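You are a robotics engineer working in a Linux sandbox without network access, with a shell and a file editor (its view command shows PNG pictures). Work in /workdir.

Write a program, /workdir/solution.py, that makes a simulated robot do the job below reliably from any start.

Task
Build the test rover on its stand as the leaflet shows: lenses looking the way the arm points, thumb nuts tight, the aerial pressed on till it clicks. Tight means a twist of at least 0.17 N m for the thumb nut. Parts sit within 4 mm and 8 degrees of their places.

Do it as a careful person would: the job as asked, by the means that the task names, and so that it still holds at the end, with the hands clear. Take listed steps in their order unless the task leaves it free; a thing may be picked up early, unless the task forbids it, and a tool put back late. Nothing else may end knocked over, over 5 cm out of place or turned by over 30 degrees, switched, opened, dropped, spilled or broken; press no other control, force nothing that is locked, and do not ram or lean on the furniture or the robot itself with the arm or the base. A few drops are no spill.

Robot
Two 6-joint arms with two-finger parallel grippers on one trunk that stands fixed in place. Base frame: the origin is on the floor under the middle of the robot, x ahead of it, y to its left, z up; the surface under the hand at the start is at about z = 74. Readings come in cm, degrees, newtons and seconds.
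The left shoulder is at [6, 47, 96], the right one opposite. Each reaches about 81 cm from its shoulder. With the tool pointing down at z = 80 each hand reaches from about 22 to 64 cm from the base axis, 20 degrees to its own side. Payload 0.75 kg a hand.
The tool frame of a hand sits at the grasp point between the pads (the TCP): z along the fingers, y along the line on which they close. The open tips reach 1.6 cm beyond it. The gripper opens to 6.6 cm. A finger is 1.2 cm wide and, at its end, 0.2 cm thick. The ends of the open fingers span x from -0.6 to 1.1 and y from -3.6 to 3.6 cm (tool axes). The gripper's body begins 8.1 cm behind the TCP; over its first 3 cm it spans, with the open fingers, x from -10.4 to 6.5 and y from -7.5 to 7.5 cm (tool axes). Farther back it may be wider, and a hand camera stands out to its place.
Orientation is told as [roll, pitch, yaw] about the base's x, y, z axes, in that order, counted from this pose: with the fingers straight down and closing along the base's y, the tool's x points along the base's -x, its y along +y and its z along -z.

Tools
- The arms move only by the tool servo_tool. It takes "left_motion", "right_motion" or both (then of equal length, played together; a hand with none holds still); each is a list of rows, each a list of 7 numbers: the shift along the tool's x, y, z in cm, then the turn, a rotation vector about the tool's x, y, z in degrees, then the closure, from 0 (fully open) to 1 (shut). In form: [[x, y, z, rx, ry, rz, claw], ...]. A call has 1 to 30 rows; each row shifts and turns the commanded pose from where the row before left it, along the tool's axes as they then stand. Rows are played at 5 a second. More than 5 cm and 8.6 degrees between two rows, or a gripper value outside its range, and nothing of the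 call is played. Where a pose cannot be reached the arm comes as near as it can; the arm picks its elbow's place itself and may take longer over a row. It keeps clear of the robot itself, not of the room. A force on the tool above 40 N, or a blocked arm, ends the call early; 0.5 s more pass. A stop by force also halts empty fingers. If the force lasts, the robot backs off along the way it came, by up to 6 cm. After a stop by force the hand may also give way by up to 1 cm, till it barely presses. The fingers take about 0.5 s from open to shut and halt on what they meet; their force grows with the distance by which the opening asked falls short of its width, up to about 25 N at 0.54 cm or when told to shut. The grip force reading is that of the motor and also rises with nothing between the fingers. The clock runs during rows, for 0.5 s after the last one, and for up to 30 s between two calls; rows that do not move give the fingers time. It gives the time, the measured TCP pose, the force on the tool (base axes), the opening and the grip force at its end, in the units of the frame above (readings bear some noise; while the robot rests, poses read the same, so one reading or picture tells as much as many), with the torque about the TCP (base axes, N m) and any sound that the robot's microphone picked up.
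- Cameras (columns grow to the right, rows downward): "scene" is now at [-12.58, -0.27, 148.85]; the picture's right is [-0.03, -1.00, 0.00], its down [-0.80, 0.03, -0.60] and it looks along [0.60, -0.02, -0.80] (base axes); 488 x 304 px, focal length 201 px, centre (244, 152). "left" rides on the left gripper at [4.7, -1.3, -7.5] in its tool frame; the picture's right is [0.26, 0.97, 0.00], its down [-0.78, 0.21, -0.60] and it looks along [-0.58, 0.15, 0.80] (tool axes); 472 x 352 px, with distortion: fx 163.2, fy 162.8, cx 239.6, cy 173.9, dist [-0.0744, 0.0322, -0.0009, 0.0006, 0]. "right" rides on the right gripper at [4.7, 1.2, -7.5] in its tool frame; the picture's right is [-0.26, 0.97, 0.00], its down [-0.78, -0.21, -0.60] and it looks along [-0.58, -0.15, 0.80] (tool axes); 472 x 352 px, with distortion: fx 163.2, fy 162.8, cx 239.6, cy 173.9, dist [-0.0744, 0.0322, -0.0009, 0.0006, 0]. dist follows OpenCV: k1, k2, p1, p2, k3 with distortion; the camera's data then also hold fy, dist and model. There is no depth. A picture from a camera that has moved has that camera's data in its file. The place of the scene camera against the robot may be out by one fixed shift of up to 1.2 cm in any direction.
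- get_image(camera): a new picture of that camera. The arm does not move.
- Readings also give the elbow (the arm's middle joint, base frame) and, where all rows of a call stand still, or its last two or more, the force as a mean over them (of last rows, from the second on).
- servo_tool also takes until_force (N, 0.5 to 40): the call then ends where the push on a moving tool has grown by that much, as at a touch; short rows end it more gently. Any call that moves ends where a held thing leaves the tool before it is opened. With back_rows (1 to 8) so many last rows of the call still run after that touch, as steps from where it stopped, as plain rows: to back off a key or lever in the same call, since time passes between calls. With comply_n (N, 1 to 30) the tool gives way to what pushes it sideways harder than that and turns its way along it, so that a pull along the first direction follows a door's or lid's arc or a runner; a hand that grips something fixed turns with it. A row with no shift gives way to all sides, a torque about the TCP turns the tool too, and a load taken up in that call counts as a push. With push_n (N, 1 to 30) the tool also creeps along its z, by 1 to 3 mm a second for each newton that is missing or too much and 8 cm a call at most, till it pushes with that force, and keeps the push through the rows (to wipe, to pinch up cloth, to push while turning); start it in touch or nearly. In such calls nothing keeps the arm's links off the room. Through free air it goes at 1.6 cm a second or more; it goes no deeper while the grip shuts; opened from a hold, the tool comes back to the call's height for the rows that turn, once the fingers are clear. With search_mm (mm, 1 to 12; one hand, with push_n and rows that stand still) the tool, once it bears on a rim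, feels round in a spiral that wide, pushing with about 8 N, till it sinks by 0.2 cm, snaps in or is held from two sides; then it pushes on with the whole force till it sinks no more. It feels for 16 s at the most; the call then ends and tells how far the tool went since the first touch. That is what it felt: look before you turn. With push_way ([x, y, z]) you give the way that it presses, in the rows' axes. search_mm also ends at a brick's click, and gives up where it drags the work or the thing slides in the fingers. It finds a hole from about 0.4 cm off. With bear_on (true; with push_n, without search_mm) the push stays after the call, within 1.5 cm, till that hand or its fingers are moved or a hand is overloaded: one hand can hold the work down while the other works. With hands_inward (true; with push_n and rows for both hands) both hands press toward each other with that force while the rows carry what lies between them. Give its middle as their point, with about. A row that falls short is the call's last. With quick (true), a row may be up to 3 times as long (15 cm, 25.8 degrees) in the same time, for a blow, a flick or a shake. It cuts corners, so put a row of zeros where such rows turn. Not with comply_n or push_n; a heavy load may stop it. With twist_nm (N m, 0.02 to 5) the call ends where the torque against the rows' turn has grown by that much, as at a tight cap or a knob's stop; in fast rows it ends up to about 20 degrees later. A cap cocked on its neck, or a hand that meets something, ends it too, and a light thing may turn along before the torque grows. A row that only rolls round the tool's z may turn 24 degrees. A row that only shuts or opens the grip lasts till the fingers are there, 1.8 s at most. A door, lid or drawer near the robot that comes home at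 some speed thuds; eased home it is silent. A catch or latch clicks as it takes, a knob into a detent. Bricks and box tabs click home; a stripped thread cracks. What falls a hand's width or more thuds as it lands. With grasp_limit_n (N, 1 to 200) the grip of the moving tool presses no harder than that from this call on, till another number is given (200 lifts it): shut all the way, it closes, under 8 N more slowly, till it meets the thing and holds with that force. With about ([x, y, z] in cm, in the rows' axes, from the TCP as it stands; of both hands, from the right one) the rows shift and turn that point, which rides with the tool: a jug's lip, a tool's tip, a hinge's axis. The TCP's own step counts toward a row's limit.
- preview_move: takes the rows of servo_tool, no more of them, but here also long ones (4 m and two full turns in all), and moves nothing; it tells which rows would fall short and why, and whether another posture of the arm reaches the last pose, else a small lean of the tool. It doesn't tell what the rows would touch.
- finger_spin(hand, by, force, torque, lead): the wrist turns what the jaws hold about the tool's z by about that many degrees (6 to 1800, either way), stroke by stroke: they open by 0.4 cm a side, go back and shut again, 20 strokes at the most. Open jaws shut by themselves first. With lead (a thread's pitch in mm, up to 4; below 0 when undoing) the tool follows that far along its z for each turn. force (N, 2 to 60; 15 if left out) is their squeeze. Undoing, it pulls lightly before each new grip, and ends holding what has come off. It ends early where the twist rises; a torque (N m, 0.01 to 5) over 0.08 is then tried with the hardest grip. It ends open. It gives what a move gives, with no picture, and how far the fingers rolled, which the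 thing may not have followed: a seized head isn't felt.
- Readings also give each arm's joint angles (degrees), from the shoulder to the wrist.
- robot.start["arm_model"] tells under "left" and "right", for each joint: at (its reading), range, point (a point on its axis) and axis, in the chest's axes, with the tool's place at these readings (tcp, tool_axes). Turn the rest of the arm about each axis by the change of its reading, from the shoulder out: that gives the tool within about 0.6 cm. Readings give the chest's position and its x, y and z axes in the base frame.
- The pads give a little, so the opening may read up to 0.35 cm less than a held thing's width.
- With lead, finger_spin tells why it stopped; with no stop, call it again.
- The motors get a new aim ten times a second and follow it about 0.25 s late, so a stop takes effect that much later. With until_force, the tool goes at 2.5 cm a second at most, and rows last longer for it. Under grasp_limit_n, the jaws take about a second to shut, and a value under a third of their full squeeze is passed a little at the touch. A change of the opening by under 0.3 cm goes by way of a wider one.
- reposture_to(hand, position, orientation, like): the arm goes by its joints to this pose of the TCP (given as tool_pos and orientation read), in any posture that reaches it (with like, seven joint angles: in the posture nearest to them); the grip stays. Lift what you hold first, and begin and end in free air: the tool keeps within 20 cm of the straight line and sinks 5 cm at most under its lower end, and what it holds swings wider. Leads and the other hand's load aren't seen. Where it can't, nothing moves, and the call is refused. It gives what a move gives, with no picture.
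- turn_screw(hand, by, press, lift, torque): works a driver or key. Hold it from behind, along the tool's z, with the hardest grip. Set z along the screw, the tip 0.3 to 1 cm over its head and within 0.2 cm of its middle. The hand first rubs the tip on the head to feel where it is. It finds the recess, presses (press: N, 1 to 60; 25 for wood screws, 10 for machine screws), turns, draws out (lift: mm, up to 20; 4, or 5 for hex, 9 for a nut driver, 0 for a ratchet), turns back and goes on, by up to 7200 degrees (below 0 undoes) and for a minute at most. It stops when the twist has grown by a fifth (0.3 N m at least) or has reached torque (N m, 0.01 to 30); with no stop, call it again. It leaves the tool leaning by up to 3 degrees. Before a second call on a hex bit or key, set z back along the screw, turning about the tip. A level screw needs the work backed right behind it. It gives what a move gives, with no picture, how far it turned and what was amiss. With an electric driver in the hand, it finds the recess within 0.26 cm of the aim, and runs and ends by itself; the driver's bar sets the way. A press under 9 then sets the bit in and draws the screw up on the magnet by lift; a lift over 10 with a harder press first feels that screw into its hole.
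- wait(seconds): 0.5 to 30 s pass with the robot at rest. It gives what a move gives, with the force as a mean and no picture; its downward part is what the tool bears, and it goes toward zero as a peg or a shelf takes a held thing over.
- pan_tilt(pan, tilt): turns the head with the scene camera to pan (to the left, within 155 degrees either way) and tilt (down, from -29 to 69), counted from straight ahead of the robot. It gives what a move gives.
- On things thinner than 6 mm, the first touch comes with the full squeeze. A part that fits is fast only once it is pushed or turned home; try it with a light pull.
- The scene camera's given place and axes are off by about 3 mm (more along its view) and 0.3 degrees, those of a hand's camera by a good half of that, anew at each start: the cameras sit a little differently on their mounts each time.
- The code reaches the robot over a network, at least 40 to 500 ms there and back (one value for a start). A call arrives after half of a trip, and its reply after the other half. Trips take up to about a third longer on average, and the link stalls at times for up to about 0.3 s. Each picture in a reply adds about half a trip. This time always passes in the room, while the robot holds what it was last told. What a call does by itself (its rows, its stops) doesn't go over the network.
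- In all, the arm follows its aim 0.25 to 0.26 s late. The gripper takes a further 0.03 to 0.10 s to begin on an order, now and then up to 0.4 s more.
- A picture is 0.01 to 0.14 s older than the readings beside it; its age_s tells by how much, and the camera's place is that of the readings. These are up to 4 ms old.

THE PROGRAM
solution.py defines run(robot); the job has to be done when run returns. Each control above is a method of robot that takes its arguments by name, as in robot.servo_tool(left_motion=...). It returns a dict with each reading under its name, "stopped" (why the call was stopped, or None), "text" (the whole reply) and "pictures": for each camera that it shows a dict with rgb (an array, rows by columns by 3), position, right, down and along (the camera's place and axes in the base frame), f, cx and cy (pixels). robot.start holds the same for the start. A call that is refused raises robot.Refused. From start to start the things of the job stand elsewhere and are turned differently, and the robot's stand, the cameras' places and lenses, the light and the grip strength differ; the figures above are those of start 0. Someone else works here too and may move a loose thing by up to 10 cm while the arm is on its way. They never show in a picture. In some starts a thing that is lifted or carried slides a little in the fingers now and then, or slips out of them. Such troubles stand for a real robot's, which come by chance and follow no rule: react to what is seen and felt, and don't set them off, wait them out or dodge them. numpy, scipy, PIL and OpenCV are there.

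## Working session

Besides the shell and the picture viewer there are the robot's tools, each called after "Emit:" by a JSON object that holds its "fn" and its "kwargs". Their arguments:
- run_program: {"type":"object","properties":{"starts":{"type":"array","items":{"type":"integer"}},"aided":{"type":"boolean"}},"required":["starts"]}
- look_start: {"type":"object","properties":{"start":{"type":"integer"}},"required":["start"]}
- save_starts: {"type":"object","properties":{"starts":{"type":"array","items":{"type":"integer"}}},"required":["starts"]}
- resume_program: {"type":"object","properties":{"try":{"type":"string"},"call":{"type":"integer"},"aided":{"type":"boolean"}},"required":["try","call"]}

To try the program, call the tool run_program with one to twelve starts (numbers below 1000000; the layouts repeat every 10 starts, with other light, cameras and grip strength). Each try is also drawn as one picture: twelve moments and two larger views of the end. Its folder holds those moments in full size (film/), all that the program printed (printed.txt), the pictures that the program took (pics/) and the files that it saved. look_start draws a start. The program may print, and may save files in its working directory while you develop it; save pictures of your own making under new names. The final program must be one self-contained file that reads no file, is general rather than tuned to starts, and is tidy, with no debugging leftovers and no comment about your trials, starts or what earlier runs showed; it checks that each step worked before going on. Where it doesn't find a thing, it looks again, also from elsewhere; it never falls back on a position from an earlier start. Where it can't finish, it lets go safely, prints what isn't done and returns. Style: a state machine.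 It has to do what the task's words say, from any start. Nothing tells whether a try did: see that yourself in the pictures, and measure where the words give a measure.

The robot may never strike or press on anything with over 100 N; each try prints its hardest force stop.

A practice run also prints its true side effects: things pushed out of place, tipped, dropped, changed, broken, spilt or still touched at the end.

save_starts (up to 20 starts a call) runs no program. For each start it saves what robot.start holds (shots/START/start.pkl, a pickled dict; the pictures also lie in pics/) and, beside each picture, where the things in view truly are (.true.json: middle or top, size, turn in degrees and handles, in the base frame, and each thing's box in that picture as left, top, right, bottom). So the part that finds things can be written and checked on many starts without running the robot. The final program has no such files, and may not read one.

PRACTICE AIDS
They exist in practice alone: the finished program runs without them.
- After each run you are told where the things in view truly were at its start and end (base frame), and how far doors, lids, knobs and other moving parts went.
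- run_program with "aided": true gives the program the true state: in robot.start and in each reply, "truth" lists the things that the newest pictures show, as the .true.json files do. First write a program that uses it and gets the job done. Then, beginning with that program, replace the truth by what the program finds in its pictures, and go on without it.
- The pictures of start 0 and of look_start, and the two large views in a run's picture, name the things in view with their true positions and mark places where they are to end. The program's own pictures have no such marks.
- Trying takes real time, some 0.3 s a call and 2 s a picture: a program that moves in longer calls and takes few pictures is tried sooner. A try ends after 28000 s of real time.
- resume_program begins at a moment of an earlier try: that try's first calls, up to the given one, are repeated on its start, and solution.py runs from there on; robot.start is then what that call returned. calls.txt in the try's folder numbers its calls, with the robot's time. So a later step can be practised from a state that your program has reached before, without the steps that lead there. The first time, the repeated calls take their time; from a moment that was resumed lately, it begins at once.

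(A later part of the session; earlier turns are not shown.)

```bash
cd /workdir; ls; wc -l src/*.py dev/*.py; cat src/30_models.py
```

```text
dev
pics
runs
shots
solution.py
src
src_old
start0
tmp
   108 src/10_geometry.py
   246 src/20_shapes.py
   141 src/30_models.py
   242 src/40_vision.py
   159 src/50_arm.py
    98 src/55_parts.py
   131 src/60_world.py
   223 src/65_find.py
   225 src/70_plan.py
   120 src/75_move.py
    56 src/78_scout.py
   188 src/80_build.py
    69 dev/ba.py
    59 dev/ba2.py
   132 dev/base0.py
     3 dev/build.py
    26 dev/col.py
    40 dev/dv.py
    22 dev/ed.py
    36 dev/em.py
    26 dev/fr.py
    33 dev/geo.py
   116 dev/harness.py
    10 dev/mont.py
    29 dev/oldadjust.py
    11 dev/plot.py
    23 dev/reinit.py
  1937 dev/rover.py
    19 dev/see.py
    50 dev/sets.py
     7 dev/t1.py
    15 dev/t2.py
    28 dev/tf.py
     6 dev/up.py
  4634 total

# ---------------------------------------------------------------- models of the bench and the parts

MAT_HEIGHT = 75
MAT_SPAN = np.array([(-22, -46.5), (12, 45.5)])
TABLE_SPAN = np.array([(-29, -53), (24, 56)])
STAND_AT = (-0.44, -0.48)


def table_model():
    return (box(TABLE, (-26.5, 60), 60, (-4, -1)) + box(BROWN, *MAT_SPAN.T, (-1, -0.1))
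            + box(MAT, *MAT_SPAN.T, (-0.1, 0)))


def stand_model():
    top = 4.46
    guide = (box(YELLOW, 0.85, (0, 0.33), (top - 0.33, top + 0.46))
             + put(shift(0, 0, top + 0.35) @ turn(EX, -23.04), box(YELLOW, 0.95, (0, 0.10), (0, 0.79))))
    solids = box(YELLOW, 4.46, 10.95, (0, 1.05)) + box(YELLOW, 5.50, 9.21, (top - 0.27, top))
    for half_turn, side in itertools.product((0, 180), (-1, 1)):
        solids += put(turn(EZ, half_turn) @ shift(side * 3.20, 10.14),
                      guide + box(YELLOW, 0.83, (-1, 0), (top - 0.30, top)))
        solids += put(turn(EZ, half_turn + 90) @ shift(side * 3.88, 5.13), guide)
    for side in (-1, 1):
        solids += at(0, side * 6.01, rod(METAL, 1.21, (1, top - 1 / 10)))
    return at(*STAND_AT, solids)


def rack_model():
    top = 8.12
    solids = box(BLACK, 1.58, 9.95, (5.99, top))
    for side in (-1, 1):
        solids += at(0, side * 3.98, box(BLACK, 1.15, 1.16, (0, 7)))
        solids += at(side * 4.68, 0, box(BLACK, 1.10, 9.46, (0, 0.41)))
    return at(4, 32, solids)


def holders_model():
    solids = (at(-17, 16, walls(BLACK, 0.93, 0.93, 0.33, (0, 1.52)))
              + at(-16.98, 8.02, box(BLACK, 0.40, 0.41, (0, 0.96)))
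              + at(-16.99, -0.98, rod(BLACK, 0.79, (0, 1.17)))
              + at(-16.99, -7.99, rod(RED, 0.77, (0, 0.62)))
              + at(-16.98, -13.99, walls(BLACK, 0.84, 0.84, 0.30, (0, 3.13))))
    slot = at(-5.28, 0, walls(BLACK, 0.64, 1.51, 0.30, (0, 1.63)))
    return solids + at(0, -49 / 2, slot) + at(0, -39, slot)


def chassis_model():
    rim, floor = 4.27, 0.23
    solids = walls(WHITE, 10.01, 5.01, 0.34, (0, rim)) + box(WHITE, 49 / 5, 24 / 5, (0, floor))
    solids += at(-4.00, 0, walls(BLUE, 3.45, 2.15, 0.29, (floor, 0.92)))
    solids += at(3.80, 0, walls(GREEN, 2.95, 2.45, 0.29, (floor, 0.92)))
    solids += at(10.54, 0, walls(ORANGE, 0.81, 0.83, 0.31, (1.60, 3.67)))
    for side in (-1, 1):
        solids += at(side * 8.59, 0, rod(METAL, 0.49, (floor, 4.22)) + rod(METAL, 0.28, (4, 6.06)))
        for place in (-1, 0, 1):
            solids += at(place * 7.79, side * 5.53, walls(METAL, 0.83, 0.83, 0.32, (1.61, 3.67)))
    return solids


def leg_model():
    hub = shift(0, 0, -4.82) @ turn(EX, 90)
    return (box(METAL, 0.49, 0.49, (-1.99, 0)) + box(METAL, 0.71, (-7 / 2, 0.44), (0, 0.46))
            + at(0, -3.90, rod(GOLD, 1.07, (-0.82, 1.87))) + box(METAL, 0.61, (-2.23, -1.85), (-5.36, 0))
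            + put(hub, rod(BLACK, 2.91, (2.54, 5.24)) + rod(METAL, 0.37, (2, 3))))


def battery_model():
    band = 1.18
    return (box(BLUE, (-3.09, -band), 1.79, (0, 2.86)) + box(BLUE, (band, 3.08), 1.79, (0, 2.85))
            + box(BLACK, band, 1.80, (0, 2.87)))


def computer_model():
    solids = box(GREEN, 2.58, 2.08, (0, 2.24))
    for fin in range(-7, 8, 2):
        solids += at(fin * 0.31, 0, box(GREEN, 0.12, 1.89, (2, 2.85)))
    return solids


def arm_model():
    return (box(ORANGE, 0.48, 0.48, (-1.91, 0)) + box(ORANGE, 0.67, (-2, 0.42), (0, 0.55))
            + at(0, -2.11, rod(ORANGE, 0.89, (-0.59, 2.24))) + box(ORANGE, 0.41, (-6, -2), (0.82, 1.79))
            + at(0, -6.01, rod(BLACK, 0.87, (-0.52, 2.11)) + rod(METAL, 0.17, (-2.24, 0))))


def deck_model():
    top = 0.27
    solids = (box(METAL, 10.02, 6.30, (0, top)) + box(GOLD, 1.33, 1.14, (top, 2.42))
              + at(-4.51, 3.04, rod(WHITE, 0.78, (top, 1.60)) + rod(BLACK, 0.44, (top, 1.62)))
              + at(-4.52, -3.39, rod(RED, 0.38, (top, 1.04)))
              + at(4.99, -2.99, walls(WHITE, 0.94, 0.94, 0.29, (top, 1.87))))
    for side in (-1, 1):
        solids += at(0, side * 5.01, walls(BLUE, 1.52, 0.62, 0.29, (top, 1.64)))
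        solids += at(side * 8.60, 0, rod(BLACK, 0.35, (1 / 10, top + 1 / 100)))
    return solids


def nut_model():
    return rod(BLACK, 1.00, (0, 1.20))


def wing_model():
    top = 1 / 2
    solids = (at(0, 0.36, box(WHITE, 1.17, 3 / 10, (-3 / 2, 0))) + box(WHITE, 3 / 2, 1, (0, 3 / 2))
              + at(0, -4, box(NAVY, 6, 3, (0.26, top - 1 / 50)) + box(WHITE, 5.83, 2.82, (top - 1 / 50, top))))
    for x, y in itertools.product(range(-5, 6, 2), (-2, 0, 2)):
        solids += at(x * 0.95, y * 0.92 - 4, box(NAVY, 0.88, 0.85, (top - 1 / 100, top + 1 / 1000)))
    return solids


def mast_model():
    return (box(WHITE, 0.61, 0.58, (0, 17 / 10)) + rod(WHITE, 0.92, (1.94, 1.94))
            + rod(WHITE, 0.71, (17 / 10, 10)) + rod(GOLD, 0.89, (9.77, 10.35))
            + box(METAL, 0.43, 0.43, (10, 11.54)))


def whip_model():
    shoulder = 1.84
    return (rod(RED, 0.78, (0, shoulder)) + rod(RED, 0.81, (shoulder, 2.37), 0.27)
            + rod(RED, 0.21, (1, 7.67)))


def dish_model():
    rim = 4.43
    return (rod(METAL, 0.38, (0, 2)) + rod(GOLD, 0.67, (1.29, 39 / 10))
            + rod(GOLD, 0.82, (3.45, rim), 2.49) + rod(METAL, 0.30, (9 / 2, 4.48)))


def head_model():
    solids = box(WHITE, 1.39, 2.68, (1.22, 3.20)) + walls(WHITE, 0.86, 0.86, 0.41, (0, 3 / 2))
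    for side in (-1, 1):
        solids += put(shift(0, side * 1.70, 2.25) @ turn(EY, 90), rod(BLACK, 0.73, (1, 2.19)))
    return solids



def beyond_solids():
    """Room behind the mat that the basket and the leaflet take."""
    return (box(WHITE, (13, 45), (8, 60), (-1, 21 / 2))
            + put(shift(18, 0, -1) @ turn(EY, 26), box(WHITE, (0, 20), (-45, 5), (0, 32))))
```

```bash
cd /workdir; cat src/10_geometry.py src/20_shapes.py; cat dev/ed.py dev/build.py
```

```text
"""Builds the test rover on its stand.

Every thing on the bench is described by boxes and rods. Pictures are matched against these
models, which places the cameras and the parts in the frame of the bench (origin on the mat under
the middle of the stand). A state machine takes the leaflet's steps in their order: it finds the
part, plans grips and regrips, picks, fits and checks it. Lengths are in cm, angles in degrees.
"""
import os

os.environ.setdefault("OPENBLAS_NUM_THREADS", "1")

import itertools
from collections import Counter, namedtuple
from functools import cached_property

import cv2
import numpy as np
from scipy.linalg import block_diag
from scipy.optimize import nnls
from scipy.spatial import ConvexHull
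from scipy.spatial.distance import cdist
from scipy.spatial.transform import Rotation

cv2.setNumThreads(1)

# ---------------------------------------------------------------- geometry

EX, EY, EZ = np.eye(3)
RANDOM = np.random.default_rng(0)
norm = np.linalg.norm


def unit(v):
    v = np.asarray(v, float)
    return v / np.maximum(norm(v, axis=-1, keepdims=True), 1e-12)


def frame(rotation=np.eye(3), position=(0, 0, 0)):
    """A 4 x 4 pose, or a stack of them."""
    rotation, position = np.asarray(rotation, float), np.asarray(position, float)
    pose = np.zeros(np.broadcast_shapes(rotation.shape[:-2], position.shape[:-1]) + (4, 4))
    pose[..., :3, :3], pose[..., :3, 3], pose[..., 3, 3] = rotation, position, 1
    return pose


def shift(x=0, y=0, z=0):
    return frame(position=(x, y, z))


def rotation_by(vectors):
    matrices = Rotation.from_rotvec(np.reshape(vectors, (-1, 3))).as_matrix()
    return matrices.reshape(np.shape(vectors) + (3,))


def turn(axis, degrees):
    return frame(rotation_by(np.multiply.outer(np.radians(degrees), axis)))


def inverse(pose):
    back = np.swapaxes(pose[..., :3, :3], -1, -2)
    return frame(back, -(back @ pose[..., :3, 3:])[..., 0])


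def carry(pose, points):
    """Points moved by a pose; a stack of poses gives a stack of point sets."""
    moved = np.asarray(points) @ np.swapaxes(pose[..., :3, :3], -1, -2)
    return moved + (pose[..., None, :3, 3] if np.ndim(points) > 1 else pose[..., :3, 3])


def screw(twist, pivot=np.zeros(3)):
    """The motion that turns by twist[:3] (radians) about the pivot and shifts by twist[3:]."""
    rotation = rotation_by(twist[..., :3])
    return frame(rotation, pivot + twist[..., 3:] - rotation @ pivot)


def twist_between(start, end, pivot):
    """The twist about the pivot that takes one pose to another."""
    motion = end @ inverse(start)
    return np.r_[Rotation.from_matrix(motion[:3, :3]).as_rotvec(), carry(motion, pivot) - pivot]


def angle_between(a, b):
    trace = (a[..., :3, :3] * b[..., :3, :3]).sum((-1, -2))
    return np.degrees(np.arccos(np.clip((trace - 1) / 2, -1, 1)))


def upright(direction):
    """The shortest turn that brings a direction straight up."""
    return frame(Rotation.align_vectors([EZ], [direction])[0].as_matrix())


def spaced(points, count):
    """The indices of so many points that lie far from each other."""
    gaps, chosen = norm(points - points.mean(0), axis=1) + 1e3, []
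    for _ in range(count):
        chosen.append(gaps.argmax())
        gaps = np.minimum(gaps, norm(points - points[chosen[-1]], axis=1))
    return np.array(chosen)


def skew(v):
    return np.array([[0, -v[2], v[1]], [v[2], 0, -v[0]], [-v[1], v[0], 0.]])


def spread(degrees, cm):
    """The covariance of a twist with these standard deviations."""
    return np.diag(np.r_[np.radians(degrees) * np.ones(3), np.multiply(cm, np.ones(3))] ** 2)


# ---------------------------------------------------------------- solids

(UNKNOWN, MAT, TABLE, WHITE, METAL, BLACK, GOLD, YELLOW, ORANGE, RED, GREEN, BLUE, NAVY,
 BROWN) = range(14)

# Edges farther out than this, which are those of the table, are not looked for.
KNOWN_SPAN = 48
# A box has its half sizes in `half`; a rod has its lower radius, upper radius and half length.
Solid = namedtuple("Solid", "round paint pose half")


def box(paint, x, y, z):
    """A box from ranges along x, y and z; a single number stands for a range about zero."""
    low, high = np.array([r if np.ndim(r) else (-r, r) for r in (x, y, z)], float).T
    return [Solid(False, paint, shift(*(low + high) / 2), abs(high - low) / 2)]


def rod(paint, radius, z, top=None):
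    half = np.array([radius, radius if top is None else top, (z[1] - z[0]) / 2])
    return [Solid(True, paint, shift(z=(z[0] + z[1]) / 2), half)]


def walls(paint, x, y, thick, z):
    """Four walls round an opening; x and y are the outer half sizes."""
    return (box(paint, x, (y - thick, y), z) + box(paint, x, (-y, thick - y), z)
            + box(paint, (x - thick, x), y - thick, z) + box(paint, (-x, thick - x), y - thick, z))


def put(pose, solids):
    return [s._replace(pose=pose @ s.pose) for s in solids]


def at(x, y, solids):
    return put(shift(x, y), solids)


class Shape:
    """A rigid set of solids, with points sampled along its edges and over its faces."""

    def __init__(self, solids, step=0.25):
        self.round = np.array([s.round for s in solids])
        self.paint = np.array([s.paint for s in solids])
        self.pose = np.array([s.pose for s in solids])
        self.half = np.array([s.half for s in solids])
        self.into = inverse(self.pose).astype(np.float32)
        self.extent = self.half.copy()
        self.extent[self.round, :2] = self.half[self.round, :2].max(1, keepdims=True)
        self._sample_edges(step)

    def points(self, index, spots):
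        """Places of spots that are given in their solids' own measure, from -1 to 1."""
        scale = self.half[index].copy()
        radius = (scale[:, 0] * (1 - spots[:, 2]) + scale[:, 1] * (1 + spots[:, 2])) / 2
        scale[:, :2] = np.where(self.round[index, None], radius[:, None], scale[:, :2])
        return self.directions(index, spots * scale) + self.pose[index, :3, 3]

    def directions(self, index, vectors):
        return np.einsum("nij,nj->ni", self.pose[index, :3, :3], vectors)

    def distances(self, points):
        """Signed distances from each solid to each point."""
        local = self.into[:, :3, :3] @ points.T.astype(np.float32) + self.into[:, :3, 3:]
        gap = abs(local) - self.half[..., None].astype(np.float32)
        (x, y, z), (lower, upper, half) = local[self.round].swapaxes(0, 1), self.half[self.round].T[..., None]
        slope, out = (upper - lower) / (2 * half), np.sqrt(x * x + y * y)
        flank = (out - (lower + upper) / 2 - slope * np.clip(z, -half, half)) / np.hypot(1, slope)
        gap[self.round, 0], gap[self.round, 1] = np.maximum(flank, out - np.maximum(lower, upper)), -99
        outside = np.maximum(gap, 0)
        return np.sqrt((outside * outside).sum(1)) + np.minimum(gap.max(1), 0)

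    @cached_property
    def faces(self):
        """Points scattered over the surface, with their normals and paints."""
        random, areas = np.random.default_rng(0), self.extent.prod(1, keepdims=True) / self.extent
        index, axis = np.divmod(random.choice(areas.size, 2000, p=areas.ravel() / areas.sum()), 3)
        spots = random.uniform(-1, 1, (len(index), 3))
        normals = np.eye(3)[axis] * np.sign(spots)
        spots = np.where(normals, normals, spots)
        rods = self.round[index]
        spots[rods, :2] = unit(spots[rods, :2]) * abs(spots[rods, :2]).max(1, keepdims=True)
        half, flank = self.half[index], rods & (axis < 2)
        normals[flank] = unit(np.c_[spots[:, :2], (half[:, 0] - half[:, 1]) / (2 * half[:, 2])])[flank]
        points, normals = self.points(index, spots), self.directions(index, normals)
        bare = self.paint_at(points + 0.01 * normals) == UNKNOWN
        return points[bare], normals[bare], self.paint[index[bare]]

    @cached_property
    def hull(self):
        """A few points that stand for the shape when it is carried past other things."""
        points = np.vstack([self.edges, self.faces[0]])
        return points[spaced(points, int(20 + 7 * self.radius))]

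    @cached_property
    def beds(self):
        """Poses in which the shape lies on a face of its convex hull, the likeliest first, and their chances."""
        hull = ConvexHull(self.edges)
        a, b, c = self.edges[hull.simplices].swapaxes(0, 1)
        _, first, face = np.unique(np.round(hull.equations[:, :3] * 20) + 0, True, True, axis=0)
        areas = np.bincount(face, norm(np.cross(b - a, c - a), axis=1))
        order = np.argsort(-areas)
        return (np.array([shift(z=-plane[3]) @ upright(-plane[:3]) for plane in hull.equations[first[order]]]),
                areas[order] / areas.sum())

    @cached_property
    def sights(self):
        """Many directions, and for each some points that show from there, their paints and the area."""
        random, found = np.random.default_rng(0), []
        directions = unit(random.normal(size=(3000, 3)))
        grid = np.mgrid[-1:1:40j, -1:1:40j, :1].reshape(3, -1).T * self.radius
        for direction in directions[spaced(directions, 150)]:
            eye = self.middle + 30 * direction
            scene = Scene([Body("", self, np.eye(4))], eye)
            rays = unit(grid @ upright(direction)[:3, :3] - 30 * direction)
            depth, met = scene.cast(rays)
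            hits = np.flatnonzero(met >= 0)
            some = hits[((np.arange(60) + random.random(60)) * len(hits) / 60).astype(int)]
            found.append((direction, np.float32(eye + rays[some] * depth[some, None]).T, scene.paint[met[some]],
                          len(hits) * (self.radius / 20) ** 2))
        return [np.array(column) for column in zip(*found)]

    def paint_at(self, points):
        distances = self.distances(points)
        return np.where(distances.min(0) < 0, self.paint[distances.argmin(0)], UNKNOWN)

    def _sample_edges(self, step):
        found = []
        for i, half in enumerate(self.half):
            if self.round[i]:
                for end, radius in ((-1, half[0]), (1, half[1])):
                    around = np.linspace(0, 2 * np.pi, max(8, int(6.3 * radius / step)), False)
                    out = np.c_[np.cos(around), np.sin(around), 0 * around]
                    found.append((i, out + end * EZ, np.cross(EZ, out), out, end * EZ))
                continue
            for axis, a, b in itertools.product(range(3), (-1, 1), (-1, 1)):
                along, first, second = np.roll(np.eye(3), -axis, 0)
                count = int(2 * half[axis] / max(step, half[axis] / 50) + 0.3)
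                spots = np.outer((2 * np.arange(count) + 1 - count) / max(count, 1), along)
                found.append((i, spots + a * first + b * second, along, a * first, b * second))
        index = np.concatenate([np.full(len(f[1]), f[0]) for f in found])
        line = np.concatenate([np.full(len(f[1]), n) for n, f in enumerate(found)])
        spots, along, first, second = (
            np.vstack([np.broadcast_to(f[k], f[1].shape) for f in found]) for k in range(1, 5))
        points = self.points(index, spots)
        self.low, self.high = points.min(0), points.max(0)
        self.middle = (self.low + self.high) / 2
        self.radius = norm(points - self.middle, axis=1).max()
        along, first, second = (self.directions(index, v) for v in (along, first, second))
        beside = [self.paint_at(points + 0.004 * v)
                  for v in (first - second, second - first, first + second)]
        flush = ((beside[0] == self.paint[index]) & (beside[1] == UNKNOWN)
                 | (beside[1] == self.paint[index]) & (beside[0] == UNKNOWN))
        keep = np.where(beside[2] == UNKNOWN, ~flush,
                        (beside[0] == UNKNOWN) | (beside[1] == UNKNOWN))
        keep &= abs(points).max(1) < KNOWN_SPAN
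        self.edges, self.tangents, self.lines = points[keep], along[keep], line[keep]
        self.edge_solids, self.edge_spots = index[keep], spots[keep]
        counts = np.where(self.round, 2 * self.half[:, 2] / step + 0.3, 0).astype(int)
        self.flank_solids = np.repeat(np.arange(len(counts)), counts)
        self.flank_heights = np.concatenate([(2 * np.arange(n) + 1 - n) / max(n, 1) for n in counts])

    def outline(self, eye):
        """Edge points, with the flanks of the rods as seen from the eye: places, tangents, lines."""
        index = np.tile(self.flank_solids, 2)
        side = np.repeat([-1, 1], len(self.flank_solids))
        local, half = carry(inverse(self.pose), eye)[index], self.half[index]
        slope = (half[:, 1] - half[:, 0]) / (2 * half[:, 2])
        ratio = (half[:, :2].mean(1) + slope * local[:, 2]) / (norm(local[:, :2], axis=1) + 1e-9)
        around = np.arctan2(local[:, 1], local[:, 0]) + side * np.arccos(np.clip(ratio, -1, 1))
        spots = np.c_[np.cos(around), np.sin(around), np.tile(self.flank_heights, 2)]
        along = self.directions(index, unit(np.c_[spots[:, :2] * slope[:, None], 0 * slope + 1]))
        seen = abs(ratio) < 1
        self.dev = np.r_[self.edge_solids, index[seen]], np.vstack([self.edge_spots, spots[seen]])  # DEV
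        return (np.vstack([self.edges, self.points(index, spots)[seen]]),
                np.vstack([self.tangents, along[seen]]),
                np.r_[self.lines, (-2 * index - 1 - (side > 0))[seen]])


class Body:
    """A shape at a pose in the bench's frame."""

    def __init__(self, name, shape, pose):
        self.name, self.shape, self.pose = name, shape, pose

    @property
    def centre(self):
        return carry(self.pose, self.shape.middle)


def clearance(bodies, centres, radii, enough):
    """The least gap between the bodies and a set of balls, for each set in a stack of them."""
    points = centres.reshape(-1, 3)
    radii = np.broadcast_to(radii, centres.shape[:-1]).ravel()
    gaps, spots = np.full(len(points), float(enough)), np.ascontiguousarray(points.T, np.float32)
    reach = (radii + enough).astype(np.float32)
    for body in bodies:
        half = abs(body.pose[:3, :3]) @ (body.shape.high - body.shape.middle)
        outside = abs(spots - np.float32(body.centre)[:, None]) - np.float32(half)[:, None]
        near = np.flatnonzero(outside.max(0) < reach)
        for some in np.split(near, range(4000, len(near), 4000)) if len(near) else ():
            distances = body.shape.distances(carry(inverse(body.pose), points[some])).min(0)
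            gaps[some] = np.minimum(gaps[some], distances - radii[some])
    return gaps.reshape(centres.shape[:-1]).min(-1)


class Scene:
    """The solids of some bodies, ready for casting rays from one eye."""

    def __init__(self, bodies, eye):
        def gather(field):
            return np.concatenate([getattr(b.shape, field) for b in bodies])

        poses = np.concatenate([b.pose @ b.shape.pose for b in bodies])
        self.round, self.half, self.extent = gather("round"), gather("half"), gather("extent")
        self.paint = np.r_[gather("paint"), UNKNOWN]
        self.owner = np.r_[np.repeat(range(len(bodies)), [len(b.shape.half) for b in bodies]), -1]
        self.axes, self.eye = poses[:, :3, :3], carry(inverse(poses), eye)
        towards = poses[:, :3, 3] - eye
        room = (towards ** 2).sum(1) - (self.extent ** 2).sum(1)
        self.towards = towards.astype(np.float32)
        self.cone = np.where(room > 0, np.sqrt(abs(room)) - 1e-3, -np.inf).astype(np.float32)

    def cast(self, rays):
        """For unit rays: how far they go, and the solid that they meet (-1 for none)."""
        ray, solid = np.nonzero(rays.astype(np.float32) @ self.towards.T > self.cone)
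        way = np.einsum("ni,nij->jn", rays[ray], self.axes[solid]) + 1e-12
        eye, extent = self.eye[solid].T, self.extent[solid].T
        middle, width = -eye / way, extent / abs(way)
        enter, leave = (middle - width).max(0), (middle + width).min(0)
        rods = np.flatnonzero(self.round[solid] & (enter < leave))
        (ex, ey, ez), (wx, wy, wz), half = eye[:, rods], way[:, rods], self.half[solid[rods]].T
        slope = (half[1] - half[0]) / (2 * half[2])
        radius, growth = (half[0] + half[1]) / 2 + slope * ez, slope * wz
        a = wx * wx + wy * wy - growth * growth
        b = ex * wx + ey * wy - radius * growth
        c = ex * ex + ey * ey - radius * radius
        first, root = enter[rods], b * b - a * c
        flank = (-b - np.sqrt(abs(root))) / a
        flank = np.where((root > 0) & (flank > first), flank, np.inf)
        enter[rods] = np.where((a * first + 2 * b) * first + c < 0, first, flank)
        hits = np.flatnonzero((enter < leave) & (enter > 0))
        hits = hits[np.argsort(-enter[hits])]
        depth, met = np.full(len(rays), np.inf), np.full(len(rays), -1)
        depth[ray[hits]], met[ray[hits]] = enter[hits], solid[hits]
        return depth, met

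import glob,re
def path(k): return glob.glob(f'/workdir/src/{k}*.py')[0] if str(k)[0].isdigit() else f'/workdir/dev/{k}.py'
def rep(k,a,b):
    f=path(k); s=open(f).read(); assert s.count(a)==1,(k,s.count(a),a); open(f,'w').write(s.replace(a,b))
def span(s,name):
    lo=0
    for nm in name.split('.'):
        m=re.compile(r'^( *)(def|class) '+nm+r'\b',re.M).search(s,lo); assert m,name; lo=m.start()
    ind=len(m.group(1)); e=re.compile(r'\n\s*\n(?= {0,%d}\S)|\n(?= {0,%d}\S)|\n*\Z'%(ind,ind)).search(s,m.end())
    return lo,e.start()
def fn(k,name,new):
    f=path(k); s=open(f).read(); a,b=span(s,name); new=new.strip('\n')
    open(f,'w').write(s[:a]+new+s[b:] if new else s[:a].rstrip('\n')+s[b:])
def after(k,name,new):
    f=path(k); s=open(f).read(); a,b=span(s,name); open(f,'w').write(s[:b]+('\n\n' if s[a]==' ' else '\n\n\n')+new.strip('\n')+s[b:])
if __name__=='__main__':
    import sys
    for n in sys.argv[1:]:
        for f in sorted(glob.glob('/workdir/src/*.py')):
            s=open(f).read()
            try: a,b=span(s,n); print(s[a:b])
            except AssertionError: pass
import glob,sys,re
s=''.join(open(f).read() for f in sorted(glob.glob('/workdir/src/[0-9]*.py')))
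open('/workdir/dev/rover.py','w').write(s)
```

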